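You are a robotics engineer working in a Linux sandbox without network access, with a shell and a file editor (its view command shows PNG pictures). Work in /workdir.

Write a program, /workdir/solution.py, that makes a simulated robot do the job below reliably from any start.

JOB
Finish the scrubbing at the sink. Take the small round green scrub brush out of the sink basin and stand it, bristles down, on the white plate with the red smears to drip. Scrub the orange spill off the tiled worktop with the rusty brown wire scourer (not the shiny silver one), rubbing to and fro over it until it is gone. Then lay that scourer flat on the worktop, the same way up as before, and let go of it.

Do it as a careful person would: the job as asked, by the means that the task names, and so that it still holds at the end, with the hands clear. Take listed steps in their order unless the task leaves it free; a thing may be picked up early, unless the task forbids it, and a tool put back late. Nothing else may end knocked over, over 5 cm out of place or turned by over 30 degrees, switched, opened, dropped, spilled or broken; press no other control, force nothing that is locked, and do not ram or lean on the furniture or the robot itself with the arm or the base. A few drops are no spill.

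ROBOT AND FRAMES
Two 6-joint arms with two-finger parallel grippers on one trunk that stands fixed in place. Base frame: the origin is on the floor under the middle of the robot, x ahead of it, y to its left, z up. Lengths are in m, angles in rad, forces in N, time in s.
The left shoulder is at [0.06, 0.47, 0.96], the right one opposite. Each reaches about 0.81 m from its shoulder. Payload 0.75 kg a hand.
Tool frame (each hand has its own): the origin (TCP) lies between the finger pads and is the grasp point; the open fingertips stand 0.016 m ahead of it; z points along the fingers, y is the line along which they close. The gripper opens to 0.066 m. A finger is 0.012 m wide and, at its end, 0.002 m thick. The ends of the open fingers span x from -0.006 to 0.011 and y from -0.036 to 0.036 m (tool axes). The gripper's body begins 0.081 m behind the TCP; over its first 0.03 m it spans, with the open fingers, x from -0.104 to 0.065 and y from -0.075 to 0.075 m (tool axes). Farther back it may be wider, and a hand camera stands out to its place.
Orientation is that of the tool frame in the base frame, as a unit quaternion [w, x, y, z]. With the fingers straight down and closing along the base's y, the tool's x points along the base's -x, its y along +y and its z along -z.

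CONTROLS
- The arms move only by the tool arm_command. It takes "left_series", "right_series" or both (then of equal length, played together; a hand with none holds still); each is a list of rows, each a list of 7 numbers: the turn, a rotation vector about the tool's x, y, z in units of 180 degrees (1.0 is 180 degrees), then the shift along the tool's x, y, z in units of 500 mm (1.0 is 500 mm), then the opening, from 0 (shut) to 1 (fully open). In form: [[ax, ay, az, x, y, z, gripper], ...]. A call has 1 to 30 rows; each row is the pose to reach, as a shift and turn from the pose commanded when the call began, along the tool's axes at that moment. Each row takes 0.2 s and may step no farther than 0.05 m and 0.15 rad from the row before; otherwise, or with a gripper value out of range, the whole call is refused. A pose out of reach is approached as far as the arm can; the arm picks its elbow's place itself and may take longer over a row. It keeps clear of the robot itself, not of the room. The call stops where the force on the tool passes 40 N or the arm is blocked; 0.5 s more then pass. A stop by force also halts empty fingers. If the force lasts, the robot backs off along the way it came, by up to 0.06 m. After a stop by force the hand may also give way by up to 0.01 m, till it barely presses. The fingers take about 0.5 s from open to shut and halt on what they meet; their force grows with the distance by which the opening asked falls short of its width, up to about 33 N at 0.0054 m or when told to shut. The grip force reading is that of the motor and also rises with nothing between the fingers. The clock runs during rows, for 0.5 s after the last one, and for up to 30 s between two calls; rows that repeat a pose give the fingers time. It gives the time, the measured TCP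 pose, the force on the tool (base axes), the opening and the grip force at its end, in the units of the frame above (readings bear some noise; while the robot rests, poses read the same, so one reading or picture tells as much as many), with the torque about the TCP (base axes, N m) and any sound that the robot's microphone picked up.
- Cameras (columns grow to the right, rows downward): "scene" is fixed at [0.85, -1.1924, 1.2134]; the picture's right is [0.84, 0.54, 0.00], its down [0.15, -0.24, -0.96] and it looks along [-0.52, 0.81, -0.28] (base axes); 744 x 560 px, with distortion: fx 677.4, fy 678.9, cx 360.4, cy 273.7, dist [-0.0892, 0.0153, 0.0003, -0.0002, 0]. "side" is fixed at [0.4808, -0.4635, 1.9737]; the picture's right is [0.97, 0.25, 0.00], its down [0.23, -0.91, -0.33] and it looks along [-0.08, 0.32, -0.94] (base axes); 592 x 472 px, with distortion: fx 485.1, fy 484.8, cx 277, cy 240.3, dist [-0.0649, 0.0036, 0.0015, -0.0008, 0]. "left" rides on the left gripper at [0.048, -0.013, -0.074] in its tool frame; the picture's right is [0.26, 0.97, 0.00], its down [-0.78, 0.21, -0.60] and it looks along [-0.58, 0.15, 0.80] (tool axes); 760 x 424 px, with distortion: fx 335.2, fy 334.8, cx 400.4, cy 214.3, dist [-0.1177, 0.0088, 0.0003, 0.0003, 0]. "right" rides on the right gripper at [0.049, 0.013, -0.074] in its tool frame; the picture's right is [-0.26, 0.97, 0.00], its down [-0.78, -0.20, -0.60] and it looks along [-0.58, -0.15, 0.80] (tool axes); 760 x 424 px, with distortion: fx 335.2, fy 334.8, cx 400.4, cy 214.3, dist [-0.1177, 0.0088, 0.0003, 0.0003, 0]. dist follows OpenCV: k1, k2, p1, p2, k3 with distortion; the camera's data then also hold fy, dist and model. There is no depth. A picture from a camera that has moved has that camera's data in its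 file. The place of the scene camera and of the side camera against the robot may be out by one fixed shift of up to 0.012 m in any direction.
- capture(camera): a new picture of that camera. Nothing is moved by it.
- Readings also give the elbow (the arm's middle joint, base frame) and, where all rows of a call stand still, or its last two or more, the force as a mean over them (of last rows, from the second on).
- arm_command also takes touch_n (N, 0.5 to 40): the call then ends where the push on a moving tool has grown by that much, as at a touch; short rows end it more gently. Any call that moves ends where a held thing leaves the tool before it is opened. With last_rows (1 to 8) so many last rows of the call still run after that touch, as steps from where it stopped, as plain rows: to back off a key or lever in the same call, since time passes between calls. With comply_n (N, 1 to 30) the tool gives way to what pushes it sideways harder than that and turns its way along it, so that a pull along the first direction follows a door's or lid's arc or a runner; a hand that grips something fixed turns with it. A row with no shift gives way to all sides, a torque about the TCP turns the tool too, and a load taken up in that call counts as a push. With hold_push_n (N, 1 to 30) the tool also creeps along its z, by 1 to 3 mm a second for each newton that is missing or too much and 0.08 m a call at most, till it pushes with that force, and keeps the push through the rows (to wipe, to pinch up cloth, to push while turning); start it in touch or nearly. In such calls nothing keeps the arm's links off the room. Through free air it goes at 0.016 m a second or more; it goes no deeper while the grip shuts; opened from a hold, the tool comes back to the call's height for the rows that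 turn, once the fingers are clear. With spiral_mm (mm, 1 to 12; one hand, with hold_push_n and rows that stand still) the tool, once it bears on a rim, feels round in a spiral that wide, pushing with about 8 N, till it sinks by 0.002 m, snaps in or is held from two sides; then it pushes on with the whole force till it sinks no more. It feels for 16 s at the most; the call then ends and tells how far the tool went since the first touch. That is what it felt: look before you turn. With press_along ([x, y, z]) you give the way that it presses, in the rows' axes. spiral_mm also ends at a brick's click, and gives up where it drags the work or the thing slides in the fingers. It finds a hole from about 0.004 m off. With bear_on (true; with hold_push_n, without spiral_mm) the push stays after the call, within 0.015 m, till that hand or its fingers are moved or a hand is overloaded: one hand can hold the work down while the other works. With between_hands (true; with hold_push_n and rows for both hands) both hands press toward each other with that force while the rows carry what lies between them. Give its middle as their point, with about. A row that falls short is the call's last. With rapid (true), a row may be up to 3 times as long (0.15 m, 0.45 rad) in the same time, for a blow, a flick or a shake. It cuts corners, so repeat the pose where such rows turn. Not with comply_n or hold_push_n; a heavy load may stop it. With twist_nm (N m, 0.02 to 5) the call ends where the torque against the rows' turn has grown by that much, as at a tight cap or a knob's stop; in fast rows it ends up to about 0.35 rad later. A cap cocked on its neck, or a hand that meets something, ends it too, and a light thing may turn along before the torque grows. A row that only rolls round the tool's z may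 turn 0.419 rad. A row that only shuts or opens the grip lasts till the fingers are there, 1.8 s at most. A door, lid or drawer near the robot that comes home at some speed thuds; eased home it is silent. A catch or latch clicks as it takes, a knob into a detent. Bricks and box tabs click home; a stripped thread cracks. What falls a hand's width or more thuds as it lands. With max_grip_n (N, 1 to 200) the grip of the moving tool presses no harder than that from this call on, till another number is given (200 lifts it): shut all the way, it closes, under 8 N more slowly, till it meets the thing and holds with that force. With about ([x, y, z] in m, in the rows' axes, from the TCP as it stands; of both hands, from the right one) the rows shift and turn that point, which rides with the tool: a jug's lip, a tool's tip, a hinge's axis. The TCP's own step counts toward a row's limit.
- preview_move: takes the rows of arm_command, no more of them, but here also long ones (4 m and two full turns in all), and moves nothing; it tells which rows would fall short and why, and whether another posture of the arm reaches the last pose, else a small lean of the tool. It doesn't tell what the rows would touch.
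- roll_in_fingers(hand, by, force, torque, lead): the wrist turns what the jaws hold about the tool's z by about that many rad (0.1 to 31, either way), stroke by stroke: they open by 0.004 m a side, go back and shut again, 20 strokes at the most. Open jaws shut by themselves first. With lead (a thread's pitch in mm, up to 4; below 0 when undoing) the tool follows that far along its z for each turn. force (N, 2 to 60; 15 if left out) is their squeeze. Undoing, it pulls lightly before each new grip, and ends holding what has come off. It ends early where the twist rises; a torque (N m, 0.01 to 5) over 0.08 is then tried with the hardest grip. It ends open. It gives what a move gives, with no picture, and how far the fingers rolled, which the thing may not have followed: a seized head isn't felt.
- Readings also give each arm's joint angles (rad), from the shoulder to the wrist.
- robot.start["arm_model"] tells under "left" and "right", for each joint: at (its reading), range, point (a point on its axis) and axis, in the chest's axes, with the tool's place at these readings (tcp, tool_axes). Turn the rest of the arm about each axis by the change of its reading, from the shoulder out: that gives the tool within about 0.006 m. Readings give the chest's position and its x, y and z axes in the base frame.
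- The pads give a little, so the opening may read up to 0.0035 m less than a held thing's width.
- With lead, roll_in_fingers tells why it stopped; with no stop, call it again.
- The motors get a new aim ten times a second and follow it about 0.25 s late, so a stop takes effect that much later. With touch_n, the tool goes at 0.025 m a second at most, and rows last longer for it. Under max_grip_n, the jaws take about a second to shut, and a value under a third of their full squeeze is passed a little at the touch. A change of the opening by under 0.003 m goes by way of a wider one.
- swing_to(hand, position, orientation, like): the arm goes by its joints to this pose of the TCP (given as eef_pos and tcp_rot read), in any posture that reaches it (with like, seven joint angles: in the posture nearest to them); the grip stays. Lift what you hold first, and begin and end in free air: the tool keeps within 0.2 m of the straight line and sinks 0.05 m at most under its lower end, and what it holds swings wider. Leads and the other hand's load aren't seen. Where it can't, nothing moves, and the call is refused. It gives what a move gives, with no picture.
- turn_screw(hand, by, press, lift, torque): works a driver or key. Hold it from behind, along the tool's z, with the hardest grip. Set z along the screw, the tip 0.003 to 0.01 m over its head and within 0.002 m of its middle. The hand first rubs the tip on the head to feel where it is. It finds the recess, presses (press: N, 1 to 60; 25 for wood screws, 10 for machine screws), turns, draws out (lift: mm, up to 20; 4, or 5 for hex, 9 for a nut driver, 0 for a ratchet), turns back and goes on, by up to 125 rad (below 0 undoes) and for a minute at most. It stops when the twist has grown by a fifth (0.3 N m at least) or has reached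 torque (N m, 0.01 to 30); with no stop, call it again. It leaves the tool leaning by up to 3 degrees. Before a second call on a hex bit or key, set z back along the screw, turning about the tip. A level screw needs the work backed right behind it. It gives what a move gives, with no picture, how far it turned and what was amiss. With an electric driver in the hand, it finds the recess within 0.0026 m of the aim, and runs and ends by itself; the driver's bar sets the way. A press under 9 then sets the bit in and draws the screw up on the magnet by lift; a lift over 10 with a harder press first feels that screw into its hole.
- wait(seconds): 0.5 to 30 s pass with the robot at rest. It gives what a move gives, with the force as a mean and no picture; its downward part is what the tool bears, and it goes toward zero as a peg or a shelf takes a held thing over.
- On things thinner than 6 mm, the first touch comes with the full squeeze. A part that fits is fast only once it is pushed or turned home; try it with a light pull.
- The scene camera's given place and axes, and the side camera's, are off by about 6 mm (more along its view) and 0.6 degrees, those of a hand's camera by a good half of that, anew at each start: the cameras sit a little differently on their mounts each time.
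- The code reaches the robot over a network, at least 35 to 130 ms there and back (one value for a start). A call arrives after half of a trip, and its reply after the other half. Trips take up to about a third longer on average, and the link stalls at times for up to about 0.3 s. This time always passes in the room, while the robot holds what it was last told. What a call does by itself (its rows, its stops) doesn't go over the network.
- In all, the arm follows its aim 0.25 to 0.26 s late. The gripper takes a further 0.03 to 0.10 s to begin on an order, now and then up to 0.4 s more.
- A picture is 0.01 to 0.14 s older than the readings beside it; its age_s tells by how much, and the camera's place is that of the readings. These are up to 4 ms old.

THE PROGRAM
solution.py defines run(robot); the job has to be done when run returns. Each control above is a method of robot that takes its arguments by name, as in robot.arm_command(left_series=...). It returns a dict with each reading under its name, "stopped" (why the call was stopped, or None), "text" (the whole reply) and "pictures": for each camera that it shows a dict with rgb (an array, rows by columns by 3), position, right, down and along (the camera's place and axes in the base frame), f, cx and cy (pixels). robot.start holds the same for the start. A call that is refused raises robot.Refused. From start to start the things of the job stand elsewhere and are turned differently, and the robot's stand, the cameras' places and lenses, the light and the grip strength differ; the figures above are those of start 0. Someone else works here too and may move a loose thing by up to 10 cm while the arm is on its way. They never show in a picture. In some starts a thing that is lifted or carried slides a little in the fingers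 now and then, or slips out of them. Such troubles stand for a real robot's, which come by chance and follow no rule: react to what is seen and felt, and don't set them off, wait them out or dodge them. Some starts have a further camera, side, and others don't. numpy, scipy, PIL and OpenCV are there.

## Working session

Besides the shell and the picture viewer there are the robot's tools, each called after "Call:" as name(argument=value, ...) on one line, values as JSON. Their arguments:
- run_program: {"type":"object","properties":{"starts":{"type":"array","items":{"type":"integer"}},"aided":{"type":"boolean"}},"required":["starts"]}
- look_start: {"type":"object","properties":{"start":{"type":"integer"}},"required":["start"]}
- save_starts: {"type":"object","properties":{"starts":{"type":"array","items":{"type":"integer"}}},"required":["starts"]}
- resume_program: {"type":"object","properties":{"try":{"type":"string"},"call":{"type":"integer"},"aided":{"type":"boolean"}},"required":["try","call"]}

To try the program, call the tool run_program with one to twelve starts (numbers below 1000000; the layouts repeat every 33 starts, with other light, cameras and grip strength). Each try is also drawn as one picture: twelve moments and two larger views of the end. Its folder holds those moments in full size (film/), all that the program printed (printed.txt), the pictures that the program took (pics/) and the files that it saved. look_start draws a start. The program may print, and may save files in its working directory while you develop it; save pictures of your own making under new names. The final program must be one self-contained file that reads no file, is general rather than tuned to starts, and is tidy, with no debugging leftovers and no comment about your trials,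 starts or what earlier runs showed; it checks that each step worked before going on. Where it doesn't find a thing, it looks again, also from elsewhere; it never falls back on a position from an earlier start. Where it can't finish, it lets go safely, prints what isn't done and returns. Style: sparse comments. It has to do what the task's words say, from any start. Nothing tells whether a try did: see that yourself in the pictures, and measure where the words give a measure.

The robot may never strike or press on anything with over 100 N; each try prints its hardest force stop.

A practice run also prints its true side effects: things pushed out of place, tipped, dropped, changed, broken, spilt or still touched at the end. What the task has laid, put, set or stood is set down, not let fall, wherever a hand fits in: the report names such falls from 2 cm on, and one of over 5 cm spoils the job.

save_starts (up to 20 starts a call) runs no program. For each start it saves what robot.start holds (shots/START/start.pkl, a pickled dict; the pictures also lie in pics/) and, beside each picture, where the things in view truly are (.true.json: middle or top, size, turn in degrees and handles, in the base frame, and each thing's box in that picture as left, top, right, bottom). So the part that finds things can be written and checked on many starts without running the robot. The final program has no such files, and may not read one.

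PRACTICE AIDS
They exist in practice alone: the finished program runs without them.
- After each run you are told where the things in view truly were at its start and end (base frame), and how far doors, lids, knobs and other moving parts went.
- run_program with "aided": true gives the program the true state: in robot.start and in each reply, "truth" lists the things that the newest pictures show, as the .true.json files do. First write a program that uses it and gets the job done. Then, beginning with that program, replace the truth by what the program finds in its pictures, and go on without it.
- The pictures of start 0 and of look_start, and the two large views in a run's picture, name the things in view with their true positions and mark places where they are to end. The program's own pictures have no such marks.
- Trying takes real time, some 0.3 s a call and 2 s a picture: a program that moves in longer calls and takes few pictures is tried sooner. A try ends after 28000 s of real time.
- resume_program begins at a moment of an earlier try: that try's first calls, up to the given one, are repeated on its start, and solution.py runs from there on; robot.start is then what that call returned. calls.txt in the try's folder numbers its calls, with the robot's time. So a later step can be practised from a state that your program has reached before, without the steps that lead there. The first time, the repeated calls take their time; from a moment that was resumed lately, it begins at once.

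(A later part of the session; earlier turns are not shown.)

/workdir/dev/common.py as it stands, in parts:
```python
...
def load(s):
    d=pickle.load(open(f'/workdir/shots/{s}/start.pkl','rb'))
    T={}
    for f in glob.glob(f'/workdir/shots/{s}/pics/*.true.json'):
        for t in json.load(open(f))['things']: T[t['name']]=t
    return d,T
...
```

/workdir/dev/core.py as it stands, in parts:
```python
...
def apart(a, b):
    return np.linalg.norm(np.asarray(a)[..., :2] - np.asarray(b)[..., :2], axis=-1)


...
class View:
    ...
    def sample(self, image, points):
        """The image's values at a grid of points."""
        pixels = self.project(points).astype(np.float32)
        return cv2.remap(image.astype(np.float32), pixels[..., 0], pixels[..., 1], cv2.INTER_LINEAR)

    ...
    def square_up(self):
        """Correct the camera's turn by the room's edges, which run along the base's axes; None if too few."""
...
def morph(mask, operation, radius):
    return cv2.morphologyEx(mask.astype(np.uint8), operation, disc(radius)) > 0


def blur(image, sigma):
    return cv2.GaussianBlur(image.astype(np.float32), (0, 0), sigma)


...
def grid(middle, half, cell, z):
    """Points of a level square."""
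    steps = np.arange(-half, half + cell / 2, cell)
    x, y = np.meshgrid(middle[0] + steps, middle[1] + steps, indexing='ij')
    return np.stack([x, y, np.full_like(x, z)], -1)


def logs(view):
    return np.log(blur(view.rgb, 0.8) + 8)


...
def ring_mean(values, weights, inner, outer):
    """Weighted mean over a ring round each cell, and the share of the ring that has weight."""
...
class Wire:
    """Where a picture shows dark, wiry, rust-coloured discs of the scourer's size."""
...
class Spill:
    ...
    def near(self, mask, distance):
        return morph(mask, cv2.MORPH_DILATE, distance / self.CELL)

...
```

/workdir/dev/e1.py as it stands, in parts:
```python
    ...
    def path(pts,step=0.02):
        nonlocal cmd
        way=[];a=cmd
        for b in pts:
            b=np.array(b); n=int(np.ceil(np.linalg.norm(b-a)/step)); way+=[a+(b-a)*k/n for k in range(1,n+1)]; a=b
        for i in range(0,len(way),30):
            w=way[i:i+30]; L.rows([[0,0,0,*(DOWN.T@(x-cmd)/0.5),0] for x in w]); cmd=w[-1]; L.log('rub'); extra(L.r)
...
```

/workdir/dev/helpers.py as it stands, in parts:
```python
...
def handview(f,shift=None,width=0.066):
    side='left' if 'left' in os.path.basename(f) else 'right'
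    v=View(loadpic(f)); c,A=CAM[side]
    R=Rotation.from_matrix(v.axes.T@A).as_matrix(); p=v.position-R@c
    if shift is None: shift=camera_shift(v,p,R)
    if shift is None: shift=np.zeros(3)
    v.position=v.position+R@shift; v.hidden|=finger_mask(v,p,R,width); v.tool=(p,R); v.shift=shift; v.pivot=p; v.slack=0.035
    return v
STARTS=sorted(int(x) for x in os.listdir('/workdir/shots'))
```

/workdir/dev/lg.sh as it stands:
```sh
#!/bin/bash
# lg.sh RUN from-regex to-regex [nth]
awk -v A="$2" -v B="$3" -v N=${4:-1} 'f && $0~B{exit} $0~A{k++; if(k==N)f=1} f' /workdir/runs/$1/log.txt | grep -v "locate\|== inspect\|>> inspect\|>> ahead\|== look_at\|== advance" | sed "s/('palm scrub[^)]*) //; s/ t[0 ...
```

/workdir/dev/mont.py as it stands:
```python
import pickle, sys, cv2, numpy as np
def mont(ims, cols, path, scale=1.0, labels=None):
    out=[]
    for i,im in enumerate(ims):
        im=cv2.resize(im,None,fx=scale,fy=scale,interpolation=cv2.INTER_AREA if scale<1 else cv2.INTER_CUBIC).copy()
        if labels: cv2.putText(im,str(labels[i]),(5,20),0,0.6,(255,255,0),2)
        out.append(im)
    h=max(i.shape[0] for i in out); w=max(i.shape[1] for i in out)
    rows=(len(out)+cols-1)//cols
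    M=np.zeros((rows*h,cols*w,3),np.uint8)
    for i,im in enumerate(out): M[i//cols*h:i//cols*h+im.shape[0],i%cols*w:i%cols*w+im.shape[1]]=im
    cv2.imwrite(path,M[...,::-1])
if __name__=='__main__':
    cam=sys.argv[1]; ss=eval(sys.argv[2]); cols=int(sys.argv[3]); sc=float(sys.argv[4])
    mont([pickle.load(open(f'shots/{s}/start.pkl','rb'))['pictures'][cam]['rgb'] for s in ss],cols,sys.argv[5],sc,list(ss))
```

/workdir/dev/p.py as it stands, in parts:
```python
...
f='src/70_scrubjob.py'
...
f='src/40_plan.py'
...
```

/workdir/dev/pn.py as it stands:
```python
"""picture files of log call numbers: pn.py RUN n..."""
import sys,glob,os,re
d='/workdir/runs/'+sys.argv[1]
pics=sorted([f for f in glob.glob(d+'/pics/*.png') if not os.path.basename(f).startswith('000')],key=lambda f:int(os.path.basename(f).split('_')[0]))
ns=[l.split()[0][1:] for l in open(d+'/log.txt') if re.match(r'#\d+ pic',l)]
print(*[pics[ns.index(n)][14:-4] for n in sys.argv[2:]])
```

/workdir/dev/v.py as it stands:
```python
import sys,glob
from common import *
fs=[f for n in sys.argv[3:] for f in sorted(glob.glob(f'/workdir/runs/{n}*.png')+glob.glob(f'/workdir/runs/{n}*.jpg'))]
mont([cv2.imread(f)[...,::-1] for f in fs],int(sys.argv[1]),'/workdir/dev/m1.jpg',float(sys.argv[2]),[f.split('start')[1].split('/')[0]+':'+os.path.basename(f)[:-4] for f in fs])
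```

```bash
cd /workdir; dev/lg.sh 071_start114 ">> set_stop" ">> lay" 6; cat runs/071_start125/cases.txt; grep -n "!!\|find_scourer None" runs/071_start125/log.txt | head -40
```

```text
>> set_stop 1.03 | left S[.365 .182 .92]) f[.3615 .1851] A.03283
#361 r n21 [.3176 .0942 .9756] y59 t55 lag [-1.7 -4.7 7.5] Fz .3 w .0658 .1 | right S[.365 .182 .92])
 == sight_scourer [.3735 .1774]
>> lower_tips [.3452 .1302] .016
#363 r n2 [.3366 .12 .965] y59 t55 lag [-3.1 -1.1 8.4] Fz -1.1 w .0218 .0 {'then': .33} 
#364 r n1 [.3394 .1215 .9521] y59 t54 lag [-3.5 -.7 9.0] Fz -.6 w .0218 .1 
#365 r n3 [.3417 .1246 .9376] y59 t55 lag [-1.2 2.4 15.0] Fz 6.6 w .0218 .0 
#366 r n1 [.3418 .1246 .9321] y59 t55 lag [-1.1 2.4 15.6] Fz 6.1 w .0218 .0 
>> feed 1.03 | left S[.365 .182 .92]) f[.3609 .1847] A.03399
#368 r n4 [.3501 .1386 .9254] y59 t54 lag [-3.1 -.7 8.9] Fz -.1 w .0218 .0 | left S[.368 .187 .92]) f[.3647 .1888] A.02849
#370 r n5 [.3619 .1547 .9284] y59 t54 lag [-1.6 -1.8 7.9] Fz .4 w .0218 .1 | left S[.376 .199 .921]) f[.3741 .2011] A.0141
#372 r n4 [.3704 .1677 .9317] y59 t54 lag [-.9 -1.9 7.5] Fz .5 w .0216 .1 | left S[.381 .207 .922]) f[.38 .2087] A.008187
#374 r n3 [.3752 .1776 .9356] y59 t54 lag [-1.5 -1.0 11.0] Fz 1.5 w .0216 .1 | left S[.385 .213 .924]) f[.3835 .2138] A.003367
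#376 r n2 [.3792 .1837 .9357] y59 t54 lag [-1.0 -.6 14.6] Fz 2.2 w .0216 .1 | left S[.388 .217 .924]) f[.3897 .2201] A-.00382
 == feed -.00382
#378 l n1 [.3868 .2132 .9241] y59 t-18 lag [.2 -1.2 5.7] Fz 2.2 w .0346 1.9 {'then': .52} 
#379 r n3 [.3689 .163 .92] y59 t54 lag [1.6 .1 -1.1] Fz -3.8 w .0218 .0 
#380 r n4 [.3532 .1369 .9621] y59 t54 lag [1.3 -.3 1.0] Fz -2.7 {'then': 1.0} 
#381 l n3 [.3845 .2144 .9211] y59 t-1 lag [-2.1 -.0 2.7] Fz -4.6 w .0343 1.2 
!! grip the scourer is not in the fingers
>> let_go
>> is_between_fingers | left S[.403 .244 .921]) f[.3845 .2384 .9211]
 == is_between_fingers True
-0.3  FAIL er is no longer where it was
-0.15 () FAIL not come between the fingers
0.0 () lead 5 F12
-0.15 () lead 3 F12
-0.3  FAIL er is no longer where it was
0.0 () lead 4 F12
72:   == find_scourer None
73:!! ahead the scourer is no longer where it was
74:!! set_stop the scourer is no longer where it was
75:!! grip the scourer is no longer where it was
146:!! feed the scourer did not come between the fingers
149:!! grip the scourer did not come between the fingers
173:   == find_scourer None
183:   == find_scourer None
188:   == find_scourer None
193:   == find_scourer None
290:   == find_scourer None
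300:   == find_scourer None
305:   == find_scourer None
310:   == find_scourer None
315:   == find_scourer None
320:   == find_scourer None
325:   == find_scourer None
449:   == find_scourer None
459:   == find_scourer None
464:   == find_scourer None
469:   == find_scourer None
474:   == find_scourer None
479:   == find_scourer None
484:   == find_scourer None
514:   == find_scourer None
515:!! ahead the scourer is no longer where it was
516:!! set_stop the scourer is no longer where it was
517:!! grip the scourer is no longer where it was
523:   == find_scourer None
528:   == find_scourer None
533:   == find_scourer None
538:   == find_scourer None
543:   == find_scourer None
548:   == find_scourer None
643:   == find_scourer None
653:   == find_scourer None
658:   == find_scourer None
663:   == find_scourer None
668:   == find_scourer None
673:   == find_scourer None
```

```bash
cd /workdir; sed -n '69,72p;171,173p;180,183p;186,188p' runs/071_start125/log.txt | cut -c1-200; cd dev; python3 v.py 2 0.8 $(python3 pn.py 071_start125 $(grep -B1 "find_scourer None" ../runs/071_start125/log.txt | grep -o "^#[0-9]*" | tr -d '#' | sed -n '1p;3p;4p;5p'))
```

```text
>> set_stop 1.227
>> ahead 1.227
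#29 pic left ('palm scrub', [0.553, -0.177, 0.723], 10.0, 0) ('worn rusty', [0.307, 0.22, 0.92], None, None)
   == find_scourer None
>> is_between_fingers
#80 pic left ('palm scrub', [0.553, -0.177, 0.723], 10.0, 0) ('worn rusty', [0.31, 0.219, 0.92], None, None)
   == find_scourer None
#82 l n20 t108.2 [0.242, 0.2515, 1.139] <y-45 t-6 l0> lag [-0.0, 1.7, -0.9] F [2.6, -2.3, -6.6] w 0.0659 0.0  
#83 pic left ('palm scrub', [0.553, -0.177, 0.723], 10.0, 0) ('worn rusty', [0.31, 0.219, 0.92], None, None)
   == look_at View
   == find_scourer None
#85 pic left ('palm scrub', [0.553, -0.177, 0.723], 10.0, 0) ('worn rusty', [0.31, 0.219, 0.92], None, None)
   == look_at View
   == find_scourer None
```

View /workdir/dev/m1.jpg

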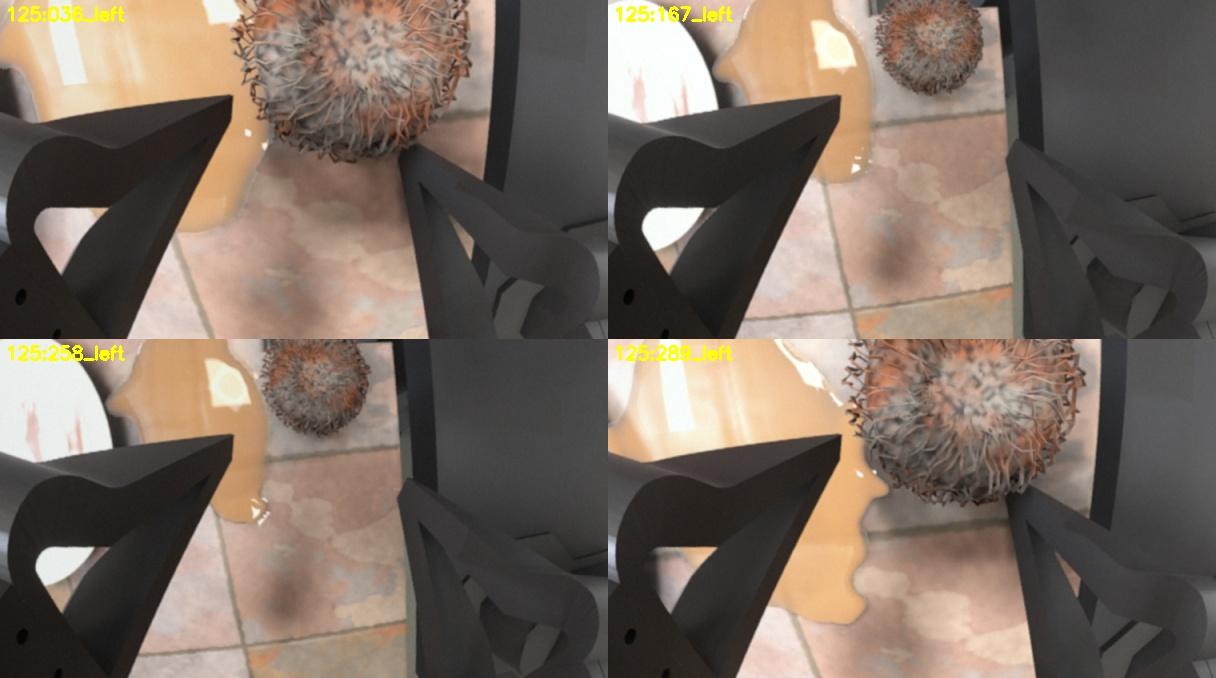

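```bash
cd /workdir; cat dev/tsc1.py dev/common.py; ls runs/071_start125/pics | head -12; ls runs/*/pics/*.png | wc -l; cat src/10_view.py src/15_blobs.py; nproc
```

```text
from helpers import *
np.set_printoptions(suppress=True,linewidth=200)
R={'left':[],'side':[]};S={'left':[],'side':[]};O={'left':[],'side':[]}
for s in STARTS:
    d,T=load(s); sc=T['worn rusty scourer']['centre']; P=np.array(T['side plate']['centre'][:2])
    for c,v in [('left',handview(f'shots/{s}/pics/000_left.png')),('side',View(d['pictures']['side']))]+[('left',handview(f)) for f in glob.glob(f'runs/00[37]_start{s}/pics/00[1-9]_left.png')]:
        pts,F=scourer_scores(v,P+[-0.05,0.15],0.35)
        ok=(F[...,5]>0.6)&(F[...,6]>0.35)
        sco=np.clip(F[...,0],0,0.6)/0.6*np.clip(F[...,1]-F[...,2],0,1)*ok
        for tgt,L in((sc,R),(P+[0.23,0.05],S)):
            m=apart(pts,tgt)<0.045; i=np.unravel_index(np.argmax(sco*m),sco.shape)
            if (F[...,5][m]>0.85).mean()>0.6 and (sco*m).max()>0: L[c].append(np.r_[s,sco[i],F[i]])
        m=(apart(pts,sc)>0.09)&(F[...,3]>0.12)&(F[...,4]>0.08); i=np.unravel_index(np.argmax(sco*m),sco.shape); O[c].append(np.r_[s,sco[i],F[i],pts[i][:2]-P])
for c in R:
    for n,L in(('rusty',R),('silver',S),('other',O)):
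        A=np.array(L[c]); print(c,n,len(A)); print(np.percentile(A[:,1:7],[0,10,50,90,100],axis=0).round(2))
    A=np.array(O[c]); print(A[np.argsort(-A[:,1])[:4]].round(2)); A=np.array(R[c]); print(A[np.argsort(A[:,1])[:3]].round(2))
import pickle, json, glob, sys, os, cv2
import numpy as np
sys.path.insert(0,'/workdir/dev')
from mont import mont
def load(s):
    d=pickle.load(open(f'/workdir/shots/{s}/start.pkl','rb'))
    T={}
    for f in glob.glob(f'/workdir/shots/{s}/pics/*.true.json'):
        for t in json.load(open(f))['things']: T[t['name']]=t
    return d,T
def loadpic(path):
    p=json.load(open(path[:-4]+'.json'))
    for k in ('position','right','down','along','dist'): p[k]=np.array(p[k],float)
    p['rgb']=cv2.imread(path)[...,::-1].copy()
    return p
def project(p,X):
    X=np.asarray(X,float); R=np.array([p['right'],p['down'],p['along']])
    c=(X-p['position'])@R.T
    z=np.maximum(c[...,2],1e-6)
    x=c[...,0]/z;y=c[...,1]/z
    k1,k2,p1,p2,k3=p['dist']; r2=x*x+y*y
    g=1+k1*r2+k2*r2**2+k3*r2**3
    u=p['f']*(x*g+2*p1*x*y+p2*(r2+2*x*x))+p['cx']; v=p['fy']*(y*g+p1*(r2+2*y*y)+2*p2*x*y)+p['cy']
    bad=(c[...,2]<1e-3)|(r2>4)
    return np.stack([np.where(bad,-1e4,u),np.where(bad,-1e4,v)],-1)
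def rays(p,uv):
    uv=np.asarray(uv,float).reshape(-1,1,2)
    K=np.array([[p['f'],0,p['cx']],[0,p['fy'],p['cy']],[0,0,1]])
    n=cv2.undistortPointsIter(uv,K,np.array(p['dist'],float),None,None,(3,50,1e-9)).reshape(-1,2)
    R=np.array([p['right'],p['down'],p['along']])
    d=np.c_[n,np.ones(len(n))]@R
    return d/np.linalg.norm(d,axis=1,keepdims=True)
def onplane(p,uv,z):
    d=rays(p,uv); t=(z-p['position'][2])/d[:,2]
    return p['position']+d*t[:,None]
def ortho(p,x0,x1,y0,y1,z,res):
    xs=x1-res*np.arange(round((x1-x0)/res)); ys=y1-res*np.arange(round((y1-y0)/res))
    G=np.stack(np.meshgrid(xs,ys,indexing='ij')+(np.full((len(xs),len(ys)),z),),-1)
    uv=project(p,G).astype(np.float32)
    return cv2.remap(p['rgb'],uv[...,0],uv[...,1],cv2.INTER_CUBIC)
def triang(ps,uvs):
    A=np.zeros((3,3));b=np.zeros(3)
    for p,uv in zip(ps,uvs):
        d=rays(p,uv)[0]; M=np.eye(3)-np.outer(d,d); A+=M;b+=M@p['position']
    return np.linalg.solve(A,b)
000_left.json
000_left.png
000_right.json
000_right.png
000_scene.json
000_scene.png
000_side.json
000_side.png
002_side.json
002_side.png
005_right.json
005_right.png
6779
class View:
    """A picture with its camera."""

    def __init__(self, picture):
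        self.rgb = np.ascontiguousarray(picture['rgb'])
        self.position = np.array(picture['position'], float)
        self.axes = np.array([picture['right'], picture['down'], picture['along']], float)
        self.focal = np.array([picture['f'], picture.get('fy', picture['f'])], float)
        self.centre = np.array([picture['cx'], picture['cy']], float)
        self.dist = np.array(picture.get('dist', np.zeros(5)), float)
        self.hidden = np.ones(self.rgb.shape[:2], bool)
        self.hidden[1:-1, 1:-1] = False
        # The camera may truly be turned about the pivot by some slack (rad).
        self.pivot, self.slack = self.position, 0.015

    def local(self, points):
        return (np.asarray(points, float) - self.position) @ self.axes.T

    def project(self, points):
        local = self.local(points)
        x, y = np.moveaxis(local[..., :2] / np.maximum(local[..., 2:], 1e-6), -1, 0)
        k1, k2, p1, p2, k3 = self.dist
        r2 = x * x + y * y
        gain = 1 + r2 * (k1 + r2 * (k2 + r2 * k3))
        bent = np.stack([x * gain + 2 * p1 * x * y + p2 * (r2 + 2 * x * x),
                         y * gain + 2 * p2 * x * y + p1 * (r2 + 2 * y * y)], -1)
        return np.where(r2[..., None] < 3.6, bent * self.focal + self.centre, -1e4)

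    def straighten(self, pixels):
        matrix = np.array([[self.focal[0], 0, self.centre[0]], [0, self.focal[1], self.centre[1]], [0, 0, 1]])
        pixels = np.asarray(pixels, float).reshape(-1, 1, 2)
        return cv2.undistortPointsIter(pixels, matrix, self.dist, None, None, (3, 30, 1e-6))[:, 0]

    def rays(self, pixels):
        flat = self.straighten(pixels)
        return unit(np.c_[flat, np.ones(len(flat))] @ self.axes)

    def on_plane(self, pixels, z):
        rays = self.rays(pixels)
        return self.position + rays * ((z - self.position[2]) / np.minimum(rays[:, 2:], -1e-3))

    def sample(self, image, points):
        """The image's values at a grid of points."""
        pixels = self.project(points).astype(np.float32)
        return cv2.remap(image.astype(np.float32), pixels[..., 0], pixels[..., 1], cv2.INTER_LINEAR)

    def behind(self, centres, radii):
        """The part of the picture that these spheres hide."""
        mask = np.zeros(self.hidden.shape, np.uint8)
        for pixel, depth, radius in zip(self.project(centres), self.local(centres)[:, 2], radii):
            if depth > 0.05:
                cv2.circle(mask, pixel.astype(int).tolist(), int(self.focal[0] * radius / depth), 1, -1)
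        return mask > 0

    def correct(self, rotation):
        self.axes = self.axes @ turn(rotation).T
        self.position = self.pivot + turn(rotation) @ (self.position - self.pivot)

    def square_up(self):
        """Correct the camera's turn by the room's edges, which run along the base's axes; None if too few."""
        grey = cv2.GaussianBlur(cv2.cvtColor(self.rgb, cv2.COLOR_RGB2GRAY), (0, 0), 0.8)
        lines = cv2.createLineSegmentDetector(scale=0.7, quant=1.2).detect(grey)[0]
        ends = np.zeros((0, 2, 2)) if lines is None else lines.reshape(-1, 2, 2)
        lengths = np.linalg.norm(ends[:, 0] - ends[:, 1], axis=1)
        columns, rows = np.clip(ends.mean(1), 0, np.subtract(grey.shape[::-1], 1)).astype(int).T
        usable = (lengths > 18) & ~morph(self.hidden, cv2.MORPH_DILATE, 10)[rows, columns]
        if usable.sum() < 12:
            return None
        normals, lengths = unit(np.cross(self.rays(ends[usable, 0]), self.rays(ends[usable, 1]))), lengths[usable]

        def misfit(rotation):
            return np.abs(normals @ np.swapaxes(turn(rotation), -1, -2)).min(-1) / (0.006 + 0.5 / lengths)

        trials = np.array(list(itertools.product(np.linspace(-3, 3, 13) * self.slack, repeat=3)))
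        support = np.exp(-0.5 * misfit(trials) ** 2) @ lengths / 40 - 0.5 * ((trials / self.slack) ** 2).sum(1)
        if support.max() < 8:
            return None
        rotation = least_squares(lambda x: np.r_[1.5 * np.tanh(misfit(x) / 1.5), x / self.slack],
                                 trials[np.argmax(support)]).x
        self.correct(rotation)
        return rotation

def disc(radius):
    size = 2 * max(int(round(radius)), 1) + 1
    return cv2.getStructuringElement(cv2.MORPH_ELLIPSE, (size, size))


def morph(mask, operation, radius):
    return cv2.morphologyEx(mask.astype(np.uint8), operation, disc(radius)) > 0


def blur(image, sigma):
    return cv2.GaussianBlur(image.astype(np.float32), (0, 0), sigma)


def blobs(mask, least_area, most=12):
    """The mask's connected parts, largest first."""
    _, labels, stats, _ = cv2.connectedComponentsWithStats(mask.astype(np.uint8))
    order = 1 + np.argsort(-stats[1:, cv2.CC_STAT_AREA])[:most]
    return [labels == label for label in order if stats[label, cv2.CC_STAT_AREA] >= least_area]


def outline_of(blob):
    return max(cv2.findContours(blob.astype(np.uint8), cv2.RETR_EXTERNAL, cv2.CHAIN_APPROX_NONE)[0], key=len)[:, 0]


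class Silhouette:
    """The part of a blob's edge that is in plain sight, to be compared in pixels with a model's points."""

    NORMALS = heading(np.linspace(0, 2 * np.pi, 144, endpoint=False))

    def __init__(self, view, blob):
        self.view = view
        free, edge = ~morph(view.hidden, cv2.MORPH_DILATE, 5), outline_of(blob)
        hull = cv2.convexHull(edge)[:, 0]
        extents = view.straighten(hull) @ self.NORMALS.T * view.focal[0]
        self.seen = free[hull[:, 1], hull[:, 0]][extents.argmax(0)]
        self.extents = extents.max(0) + 0.5
        self.edge = edge[free[edge[:, 1], edge[:, 0]]][::len(edge) // 48 + 1]
        self.spans = view.straighten(np.r_[self.edge, hull])[:len(self.edge)] @ self.NORMALS.T * view.focal[0]
        self.ray = unit(np.r_[2 * self.extents @ self.NORMALS / len(self.NORMALS), view.focal[0]] @ view.axes)
        self.half_angle = np.arccos(np.clip(view.rays(hull) @ view.rays(hull).T, -1, 1)).max() / 2
        self.noise = 0.8 + 0.015 * self.half_angle * view.focal[0]

    def extents_of(self, points):
        local = self.view.local(points)
        return (local[:, :2] / np.maximum(local[:, 2:], 1e-3) @ self.NORMALS.T).max(0) * self.view.focal[0]

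    def hull_misfit(self, points):
        return (self.extents_of(points) - self.extents)[self.seen][::3] / self.noise

    def beyond(self, points):
        """How far each point of the edge lies outside the model's hull."""
        return (self.spans - self.extents_of(points)).max(1) / self.noise
2
```

```bash
cd /workdir/dev; python3 v.py 2 0.8 $(python3 pn.py 071_start125 83 85) $(python3 pn.py 071_start125 $(grep -B2 "find_scourer None" ../runs/071_start125/log.txt | grep -o "^#[0-9]* pic" | tr -d '#pic' | tail -7 | sed -n '2p;4p'))
```

```text
(no output)
```

View /workdir/dev/m1.jpg

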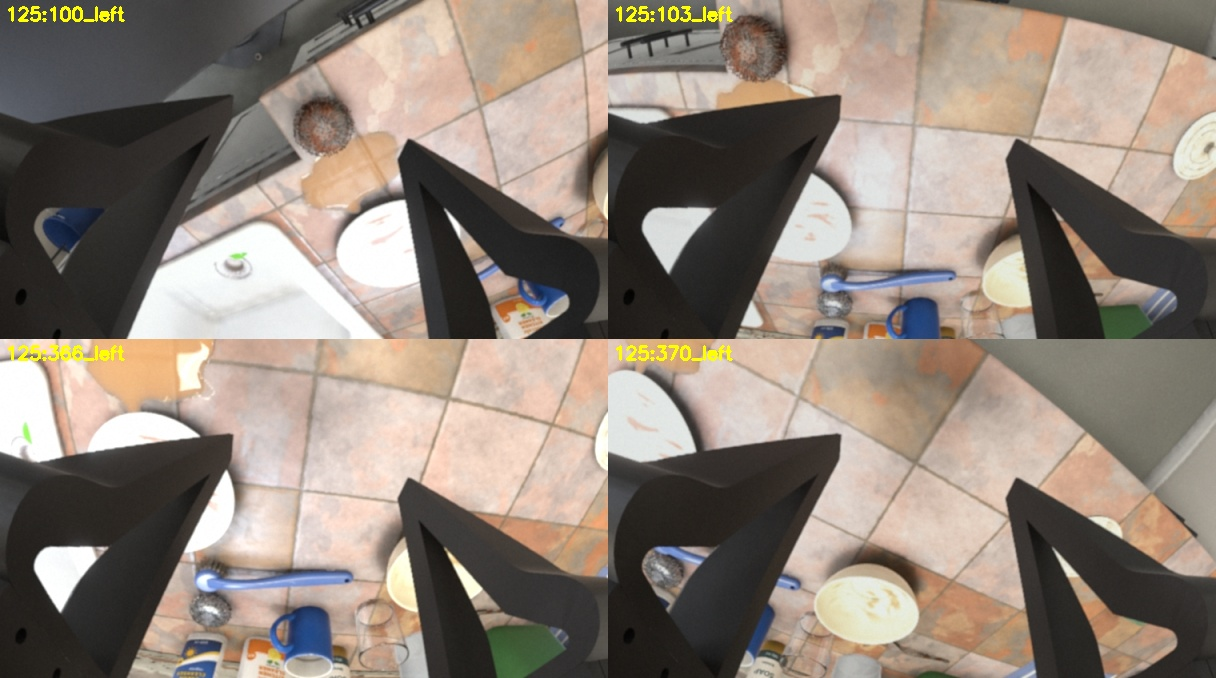

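```bash
cd /workdir; cat dev/helpers.py; cat runs/071_start125/pics/100_left.json | head -c 700; echo; ls runs | sed 's/.*start//' | sort -n | uniq -c | awk '{printf "%s:%s ", $2, $1}'; du -sh runs
```

```text
from common import *
from core import *
CAM={'left':(np.array([0.0485,-0.0127,-0.0741]),np.array([[0.257,0.966,0],[-0.775,0.206,-0.597],[-0.577,0.154,0.802]])),
     'right':(np.array([0.0485,0.0127,-0.0741]),np.array([[-0.257,0.966,0],[-0.775,-0.206,-0.597],[-0.577,-0.154,0.802]]))}
def handview(f,shift=None,width=0.066):
    side='left' if 'left' in os.path.basename(f) else 'right'
    v=View(loadpic(f)); c,A=CAM[side]
    R=Rotation.from_matrix(v.axes.T@A).as_matrix(); p=v.position-R@c
    if shift is None: shift=camera_shift(v,p,R)
    if shift is None: shift=np.zeros(3)
    v.position=v.position+R@shift; v.hidden|=finger_mask(v,p,R,width); v.tool=(p,R); v.shift=shift; v.pivot=p; v.slack=0.035
    return v
STARTS=sorted(int(x) for x in os.listdir('/workdir/shots'))
{"position": [0.2044, 0.2711, 1.2176], "right": [0.5065, 0.8614, 0.0364], "down": [0.7302, -0.4511, 0.5131], "along": [0.4584, -0.2333, -0.8576], "f": 335.2, "cx": 400.4, "cy": 214.3, "fy": 334.8, "dist": [-0.1177, 0.0088, 0.0003, 0.0003, 0], "model": "radial", "age_s": 0.048}
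0:1 1:6 2:1 3:1 4:7 8:3 9:25 14:2 15:8 22:4 32:11 101:1 102:2 104:1 105:1 106:1 107:1 109:4 110:4 111:1 112:1 113:1 114:3 115:1 116:1 117:2 118:1 119:1 120:9 121:1 122:1 123:1 124:12 125:3 126:1 127:1 128:1 129:7 130:5 131:3 132:4 133:2 134:3 135:1 136:2 137:2 138:6 139:5 140:1 146:7 3.5G	runs
```

```bash
cd /workdir/dev; cat > ds.py <<'E'
"""dataset of hand pictures with the scourer's true place"""
import glob,os,re,pickle,collections,numpy as np
from common import loadpic,project
import json
D=collections.defaultdict(list)
for d in sorted(glob.glob('/workdir/runs/0[2-9]*')):
    if not os.path.exists(d+'/log.txt'): continue
    pics=sorted([f for f in glob.glob(d+'/pics/*.png') if not os.path.basename(f).startswith('000')],key=lambda f:int(os.path.basename(f).split('_')[0]))
    L=open(d+'/log.txt').read().split('\n')
    if sum(bool(re.match(r'#\d+ pic',l)) for l in L)!=len(pics): continue
    k=-1; W={'l':0.066,'r':0.066}; T={'l':0,'r':0}; ctx=''
    for i,l in enumerate(L):
        m=re.match(r'#\d+ ([lr]) n.* t(-?\d+) l.* w (\S+) ',l)
        if m: W[m[1]]=float(m[3]); T[m[1]]=float(m[2])
        if re.match(r'#\d+ pic',l):
            k+=1
            m=re.match(r"#\d+ pic ([lr]).*'worn rusty', (\[.*?\])",l)
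            if m and 'find_scourer' in L[i+1]+L[i+2] and W[m[1]]>0.06:
                S=np.array(eval(m[2])); p=json.load(open(pics[k][:-4]+'.json'))
                D[int(d.split('start')[1])].append(dict(f=pics[k],S=S,dist=np.linalg.norm(S-p['position']),btw='is_between' in L[i-1],start=int(d.split('start')[1])))
rng=np.random.default_rng(0); out=[]
for s,L in D.items():
    for lo,hi,n in((0,0.13,10),(0.13,0.24,8),(0.24,1,10)):
        A=[x for x in L if lo<x['dist']<=hi]; out+=[A[i] for i in rng.permutation(len(A))[:n*(4 if s==125 else 1)]]
pickle.dump(out,open('ds.pkl','wb')); print(len(out),len(D))
E
python3 ds.py; cat > ds2.py <<'E'
from helpers import *
from multiprocessing import Pool
from scipy.ndimage import maximum_filter
cv2.setNumThreads(1)
def feats(view,points):
    C=Wire.CELL; w=Wire(view,points); colour=logs(view)
    seen=view.sample(w.clear,points)>0.99
    red=colour[...,0]-colour[...,2]
    g,r=(view.sample(i,points) for i in (w.grain,red))
    wiry,share=ring_mean(g,seen,.012/C,.033/C); rust,_=ring_mean(r,seen,.012/C,.033/C); rough,around=ring_mean(g,seen,.046/C,.06/C)
    r2,_=ring_mean(r*r,seen,.012/C,.033/C)
    return np.stack([wiry,rough,rust,w.light-w.dark,share,around,np.sqrt(np.maximum(r2-rust**2,0))],-1)
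def one(x):
    v=handview(x['f']); S=x['S']
    if x['dist']>0.2: v.square_up()
    pts=grid(S,0.3 if x['dist']>0.2 else 0.13,Wire.CELL,S[2]); F=feats(v,pts)
    sc=(F[...,0]-0.5*F[...,1])*(F[...,4]>0.6)*(F[...,5]>0.3)
    pk=(sc==maximum_filter(sc,15))&(sc>0.15)
    d=apart(pts,S); c=np.unravel_index(np.argmin(d),d.shape)
    return dict(x,vis=F[c][4],C=np.c_[d[pk],F[pk],pts[pk][:,:2]])
if __name__=='__main__':
    X=pickle.load(open('ds.pkl','rb'))
    for s in STARTS:
        d,T=load(s); X.append(dict(f=f'/workdir/shots/{s}/pics/000_left.png',S=np.array(T['worn rusty scourer']['centre']),dist=0.3,btw=False,start=s))
    pickle.dump(Pool(2).map(one,X),open('ds2.pkl','wb'))
E
time python3 ds2.py; cat > ds3.py <<'E'
import pickle,numpy as np
np.set_printoptions(suppress=True,linewidth=200,precision=2)
X=pickle.load(open('ds2.pkl','rb'))
for lo,hi in((0,0.13),(0.13,0.24),(0.24,1)):
    P=[];N=[]
    for x in X:
        if not lo<x['dist']<=hi: continue
        C=x['C']; near=C[C[:,0]<0.04]
        if x['vis']>0.75 and len(near): P.append(np.r_[x['start'],near[np.argmax(near[:,1]-0.5*near[:,2])]])
        elif x['vis']>0.75: print('miss',x['f'],x['vis'])
        N+=[np.r_[x['start'],c] for c in C[C[:,0]>0.07]]
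    P=np.array(P);N=np.array(N); print(lo,len(P),len(N),' wiry rough rust dark share around sdred')
    print(np.percentile(P[:,2:9],[0,2,10,50,98,100],axis=0))
    N=N[N[:,4]>0.12]
    print(N[np.argsort(-(N[:,2]-0.5*N[:,3]))[:6]])
E
python3 ds3.py
```

```text
884 43
0 378 690  wiry rough rust dark share around sdred
[[0.65 0.   0.21 0.21 0.67 0.31 0.12]
 [0.77 0.01 0.24 0.43 0.75 0.45 0.13]
 [0.82 0.02 0.28 0.54 0.87 0.48 0.14]
 [0.9  0.06 0.37 0.76 0.94 0.54 0.17]
 [0.97 0.14 0.5  0.96 1.   0.67 0.2 ]
 [0.98 0.26 0.52 1.01 1.   0.77 0.22]]
[[112.     0.12   0.68   0.14   0.17   0.25   0.65   0.32   0.1    0.47  -0.02]
 [127.     0.14   0.61   0.1    0.13   0.39   0.61   0.34   0.07   0.47  -0.04]
 [105.     0.15   0.59   0.1    0.12   0.58   0.61   0.36   0.06   0.46  -0.05]
 [127.     0.13   0.56   0.07   0.12   0.67   0.76   0.37   0.05   0.44  -0.03]
 [127.     0.13   0.54   0.07   0.12   0.64   0.8    0.38   0.06   0.44  -0.03]
 [127.     0.14   0.54   0.09   0.14   0.75   0.6    0.35   0.05   0.45  -0.03]]
0.13 202 717  wiry rough rust dark share around sdred
[[0.72 0.   0.17 0.27 0.61 0.54 0.1 ]
 [0.75 0.   0.23 0.31 0.72 0.59 0.11]
 [0.84 0.01 0.26 0.42 0.84 0.62 0.12]
 [0.94 0.04 0.32 0.54 1.   0.69 0.14]
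 [0.99 0.19 0.44 0.74 1.   0.88 0.17]
 [0.99 0.22 0.48 0.8  1.   1.   0.17]]
[[  8.     0.24   0.68   0.19   0.14   0.33   0.64   0.32   0.11   0.56   0.13]
 [114.     0.1    0.6    0.05   0.13   0.13   0.62   0.41   0.04   0.39   0.09]
 [111.     0.22   0.61   0.16   0.25   0.45   0.83   0.31   0.26   0.57   0.12]
 [132.     0.14   0.57   0.17   0.16   0.1    0.61   0.5    0.12   0.47  -0.08]
 [109.     0.12   0.56   0.19   0.13  -0.11   0.7    0.34   0.07   0.34   0.04]
 [117.     0.16   0.5    0.07   0.31   0.54   0.61   0.37   0.12   0.59   0.25]]
0.24 238 7877  wiry rough rust dark share around sdred
[[0.68 0.   0.16 0.32 0.76 0.61 0.1 ]
 [0.71 0.01 0.22 0.38 0.83 0.63 0.11]
 [0.82 0.02 0.27 0.47 1.   0.78 0.12]
 [0.92 0.1  0.34 0.57 1.   1.   0.13]
 [0.99 0.33 0.44 0.68 1.   1.   0.16]
 [0.99 0.41 0.49 0.7  1.   1.   0.17]]
[[117.     0.19   0.98   0.28   0.14   0.25   1.     1.     0.11   0.56  -0.04]
 [117.     0.25   0.98   0.29   0.12   0.29   0.91   0.66   0.08   0.56  -0.05]
 [106.     0.22   0.95   0.25   0.14   0.23   1.     1.     0.17   0.57  -0.06]
 [130.     0.23   0.99   0.33   0.12   0.25   1.     0.99   0.11   0.56  -0.05]
 [129.     0.32   0.96   0.26   0.13   0.25   1.     0.9    0.13   0.56  -0.04]
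 [102.     0.23   0.99   0.33   0.16   0.31   1.     0.8    0.13   0.56  -0.05]]
real	0m52.334s
user	1m30.994s
sys	0m1.463s
```

```bash
cd /workdir/dev; cat > ds3.py <<'E'
import pickle,numpy as np,itertools
np.set_printoptions(suppress=True,linewidth=200,precision=2)
X=pickle.load(open('ds2.pkl','rb'))
def ev(f,show=False):
    P=[];N=[]
    for x in X:
        C=x['C']
        if not len(C): continue
        s=f(*C[:,1:8].T); near=C[:,0]<0.04; far=C[:,0]>0.07
        if x['vis']>0.75: i=np.argmax(s*near); P.append(np.r_[s[i],x['start'],x['dist'],C[i]])
        if far.any(): i=np.argmax(np.where(far,s,-1)); N.append(np.r_[s[i],x['start'],x['dist'],C[i]])
    P=np.array(P);N=np.array(N); P=P[np.argsort(P[:,0])]; N=N[np.argsort(-N[:,0])]
    if show: print(P[:8]);print(N[:8])
    return P[[0,2,8,40],0],N[[0,2,8,40],0]
c=np.clip
print('old',ev(lambda w,r,u,d,s,a,sd:(w-.7*r)*c((u-.08)/.14,0,1)*c(d/.45,0,1.3)))
for k,du,d0,d1 in itertools.product((.35,.5),(.14,),(0,.3,.5),(.3,.45)):
    print(k,du,d0,d1,ev(lambda w,r,u,d,s,a,sd:(w-k*r)*c((u-.08)/du,0,1)*c(d0+(1-d0)*d/d1,0,1)))
print(ev(lambda w,r,u,d,s,a,sd:(w-.4*r)*c((u-.08)/.14,0,1)*c(.4+2*d,0,1),True))
E
python3 ds3.py
```

```text
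old (array([0.37, 0.41, 0.5 , 0.68]), array([0.84, 0.74, 0.7 , 0.62]))
0.35 0.14 0 0.3 (array([0.5 , 0.57, 0.64, 0.74]), array([0.84, 0.78, 0.76, 0.65]))
0.35 0.14 0 0.45 (array([0.37, 0.44, 0.52, 0.7 ]), array([0.84, 0.78, 0.73, 0.62]))
0.35 0.14 0.3 0.3 (array([0.5 , 0.6 , 0.64, 0.74]), array([0.84, 0.78, 0.76, 0.66]))
0.35 0.14 0.3 0.45 (array([0.49, 0.51, 0.57, 0.71]), array([0.84, 0.78, 0.74, 0.62]))
0.35 0.14 0.5 0.3 (array([0.5 , 0.6 , 0.65, 0.75]), array([0.84, 0.78, 0.76, 0.66]))
0.35 0.14 0.5 0.45 (array([0.5 , 0.57, 0.6 , 0.71]), array([0.84, 0.78, 0.74, 0.62]))
0.5 0.14 0 0.3 (array([0.49, 0.57, 0.61, 0.72]), array([0.8 , 0.75, 0.72, 0.62]))
0.5 0.14 0 0.45 (array([0.37, 0.42, 0.5 , 0.67]), array([0.8 , 0.73, 0.68, 0.58]))
0.5 0.14 0.3 0.3 (array([0.49, 0.58, 0.62, 0.72]), array([0.8 , 0.75, 0.72, 0.62]))
0.5 0.14 0.3 0.45 (array([0.49, 0.49, 0.57, 0.69]), array([0.8 , 0.73, 0.69, 0.58]))
0.5 0.14 0.5 0.3 (array([0.49, 0.58, 0.62, 0.72]), array([0.8 , 0.75, 0.72, 0.62]))
0.5 0.14 0.5 0.45 (array([0.49, 0.54, 0.59, 0.7 ]), array([0.8 , 0.73, 0.69, 0.59]))
[[  0.5  115.     0.3    0.01   0.95   0.14   0.16   0.64   1.     1.     0.13   0.35   0.2 ]
 [  0.59 125.     0.32   0.01   0.68   0.22   0.3    0.46   1.     0.86   0.14   0.31   0.18]
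 [  0.6  115.     0.19   0.01   0.92   0.08   0.17   0.51   1.     0.81   0.12   0.33   0.2 ]
 [  0.6  125.     0.32   0.01   0.68   0.2    0.28   0.39   1.     0.95   0.13   0.31   0.19]
 [  0.61 131.     0.09   0.01   0.65   0.09   0.33   0.56   0.95   0.54   0.17   0.37  -0.04]
 [  0.62 131.     0.09   0.01   0.66   0.1    0.34   0.56   0.93   0.55   0.17   0.32   0.02]
 [  0.63 125.     0.32   0.01   0.7    0.19   0.29   0.32   1.     1.     0.15   0.31   0.2 ]
 [  0.63 125.     0.33   0.01   0.71   0.19   0.32   0.46   1.     1.     0.15   0.31   0.21]]
[[     0.83     31.        0.3       0.3       0.92      0.23      0.25      0.5       0.61      0.43      0.11      0.67     -0.01]
 [     0.78 400057.        0.3       0.3       0.87      0.21      0.22      0.44      0.61      0.54      0.13      0.67     -0.02]
 [     0.76    120.        0.32      0.34      0.92      0.38      0.36      0.41      0.97      0.68      0.09      0.54      0.25]
 [     0.76    129.        0.4       0.32      0.93      0.3       0.21      0.31      1.        0.76      0.18      0.56     -0.05]
 [     0.76    139.        0.32      0.32      0.9       0.34      0.34      0.51      1.        0.81      0.09      0.54      0.26]
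 [     0.76    132.        0.33      0.32      0.92      0.41      0.37      0.5       1.        0.9       0.08      0.54      0.25]
 [     0.75    125.        0.29      0.3       0.8       0.05      0.22      0.43      0.93      0.52      0.22      0.57      0.22]
 [     0.75    135.        0.32      0.33      0.91      0.39      0.39      0.47      0.97      0.68      0.1       0.54      0.26]]
(array([0.5 , 0.6 , 0.64, 0.74]), array([0.83, 0.76, 0.75, 0.64]))
```

```bash
cd /workdir/dev; cat > ds4.py <<'E'
from helpers import *
from multiprocessing import Pool
cv2.setNumThreads(1)
def corner(shade,s0,s1):
    gy,gx=np.gradient(blur(shade,s0)); a,b,c=(blur(i,s1) for i in (gx*gx,gx*gy,gy*gy))
    return np.sqrt(np.maximum((a+c)/2-np.hypot((a-c)/2,b),0))
def one(x):
    v=handview(x['f']); S=x['S']; C=Wire.CELL
    if x['dist']>0.2: v.square_up()
    pts=grid(S,0.3 if x['dist']>0.2 else 0.13,C,S[2])
    clear=~morph(v.hidden,cv2.MORPH_DILATE,4); seen=v.sample(clear,pts)>0.99
    shade=np.log(v.rgb.mean(-1)+25); cn=corner(shade,0.7,2.2)
    idx=[np.unravel_index(np.argmin(apart(pts,c[-2:])),seen.shape) for c in x['C']]; idx=tuple(np.array(idx,int).reshape(-1,2).T)
    G=[]
    for t in (0.006,0.009,0.013,0.018):
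        g=v.sample(np.clip(cn/t-0.7,0,1),pts)
        G.append([ring_mean(g,seen,.012/C,.033/C)[0][idx],ring_mean(g,seen,.046/C,.06/C)[0][idx]])
    return dict(x,G=np.array(G))
if __name__=='__main__':
    pickle.dump(Pool(2).map(one,pickle.load(open('ds2.pkl','rb'))),open('ds4.pkl','wb'))
E
python3 ds4.py; cat > ds5.py <<'E'
import pickle,numpy as np,itertools
np.set_printoptions(suppress=True,linewidth=200,precision=2)
X=pickle.load(open('ds4.pkl','rb'))
def ev(f,t,show=False):
    P=[];N=[]
    for x in X:
        C=x['C'].copy()
        if not len(C): continue
        C[:,1:3]=x['G'][t].T
        s=f(*C[:,1:8].T); near=C[:,0]<0.04; far=C[:,0]>0.07
        if x['vis']>0.75: i=np.argmax(s*near); P.append(np.r_[s[i],x['start']%1000,x['dist'],C[i]])
        if far.any(): i=np.argmax(np.where(far,s,-1)); N.append(np.r_[s[i],x['start']%1000,x['dist'],C[i]])
    P=np.array(P);N=np.array(N); P=P[np.argsort(P[:,0])]; N=N[np.argsort(-N[:,0])]
    if show: print(P[:6]);print(N[:10])
    return P[[0,2,8,40],0],N[[0,2,8,40],0]
c=np.clip
if __name__=='__main__':
  for t,k in itertools.product(range(4),(.4,.7)):
    print(t,k,ev(lambda w,r,u,d,s,a,sd:(w-k*r)*c((u-.08)/.12,0,1)*c(.4+2*d,0,1),t))
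E
python3 ds5.py
```

```text
0 0.4 (array([0.55, 0.76, 0.78, 0.82]), array([0.89, 0.89, 0.86, 0.77]))
0 0.7 (array([0.47, 0.6 , 0.62, 0.69]), array([0.86, 0.82, 0.76, 0.67]))
1 0.4 (array([0.61, 0.77, 0.84, 0.9 ]), array([0.95, 0.91, 0.81, 0.69]))
1 0.7 (array([0.57, 0.73, 0.77, 0.85]), array([0.92, 0.88, 0.79, 0.64]))
2 0.4 (array([0.6 , 0.63, 0.72, 0.79]), array([0.87, 0.86, 0.72, 0.52]))
2 0.7 (array([0.57, 0.62, 0.7 , 0.78]), array([0.86, 0.85, 0.7 , 0.49]))
3 0.4 (array([0.36, 0.45, 0.5 , 0.59]), array([0.75, 0.66, 0.58, 0.36]))
3 0.7 (array([0.34, 0.45, 0.49, 0.59]), array([0.74, 0.66, 0.57, 0.34]))
```

```bash
cd /workdir/dev; cat > t.py <<'E'
import ds5
from ds5 import *
from common import load
PL={s:np.array(load(s)[1]['side plate']['centre'][:2]) for s in range(33)}
for x in X:
    C=x['C']
    if len(C):
        C[:,-2:]-=PL[x['start']%33]
        C[(np.hypot(*C[:,-2:].T)<0.1)|((C[:,-2]>0.09)&(C[:,-1]<0.12)),3]=0
        x['G'][0]=(x['G'][1]+x['G'][2])/2
print(ev(lambda w,r,u,d,s,a,sd:(w-.7*r)*c((u-.08)/.12,0,1)*c(.4+2*d,0,1),0,True))
E
python3 t.py
```

```text
[[  0.6  115.     0.3    0.01   1.     0.11   0.16   0.64   1.     1.     0.13  -0.2    0.03]
 [  0.67 131.     0.09   0.01   0.75   0.1    0.34   0.56   0.93   0.55   0.17  -0.23   0.1 ]
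 [  0.69   9.     0.08   0.01   0.87   0.26   0.44   0.65   0.9    0.57   0.17  -0.21   0.09]
 [  0.7  146.     0.09   0.01   0.85   0.01   0.33   0.22   0.74   0.44   0.15  -0.19   0.08]
 [  0.7  131.     0.09   0.01   0.76   0.08   0.33   0.56   0.95   0.54   0.17  -0.18   0.04]
 [  0.71 146.     0.09   0.01   0.88   0.02   0.33   0.21   0.68   0.46   0.15  -0.18   0.09]]
[[  0.67  50.     0.3    0.31   0.91   0.23   0.38   0.25   0.61   0.54   0.14   0.17   0.33]
 [  0.66  38.     0.3    0.33   0.79   0.18   0.3    0.37   0.61   0.33   0.11   0.07   0.33]
 [  0.66 132.     0.33   0.34   0.8    0.2    0.39   0.43   0.61   0.54   0.08  -0.01   0.37]
 [  0.64 135.     0.32   0.33   0.85   0.31   0.39   0.47   0.97   0.68   0.1   -0.01   0.34]
 [  0.62  37.     0.3    0.33   0.87   0.21   0.3    0.23   0.72   0.58   0.1    0.17   0.34]
 [  0.61 132.     0.33   0.32   0.81   0.28   0.37   0.5    1.     0.9    0.08  -0.01   0.33]
 [  0.59 131.     0.29   0.38   0.74   0.21   0.27   0.43   0.61   0.54   0.07  -0.02   0.37]
 [  0.59 129.     0.4    0.28   0.75   0.23   0.42   0.46   1.     1.     0.11  -0.01   0.39]
 [  0.59 134.     0.32   0.34   0.69   0.13   0.29   0.59   1.     0.91   0.09  -0.01   0.35]
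 [  0.59 130.     0.31   0.32   0.69   0.14   0.36   0.44   0.97   0.68   0.08  -0.01   0.34]]
(array([0.6 , 0.69, 0.75, 0.83]), array([0.67, 0.66, 0.59, 0.49]))
```

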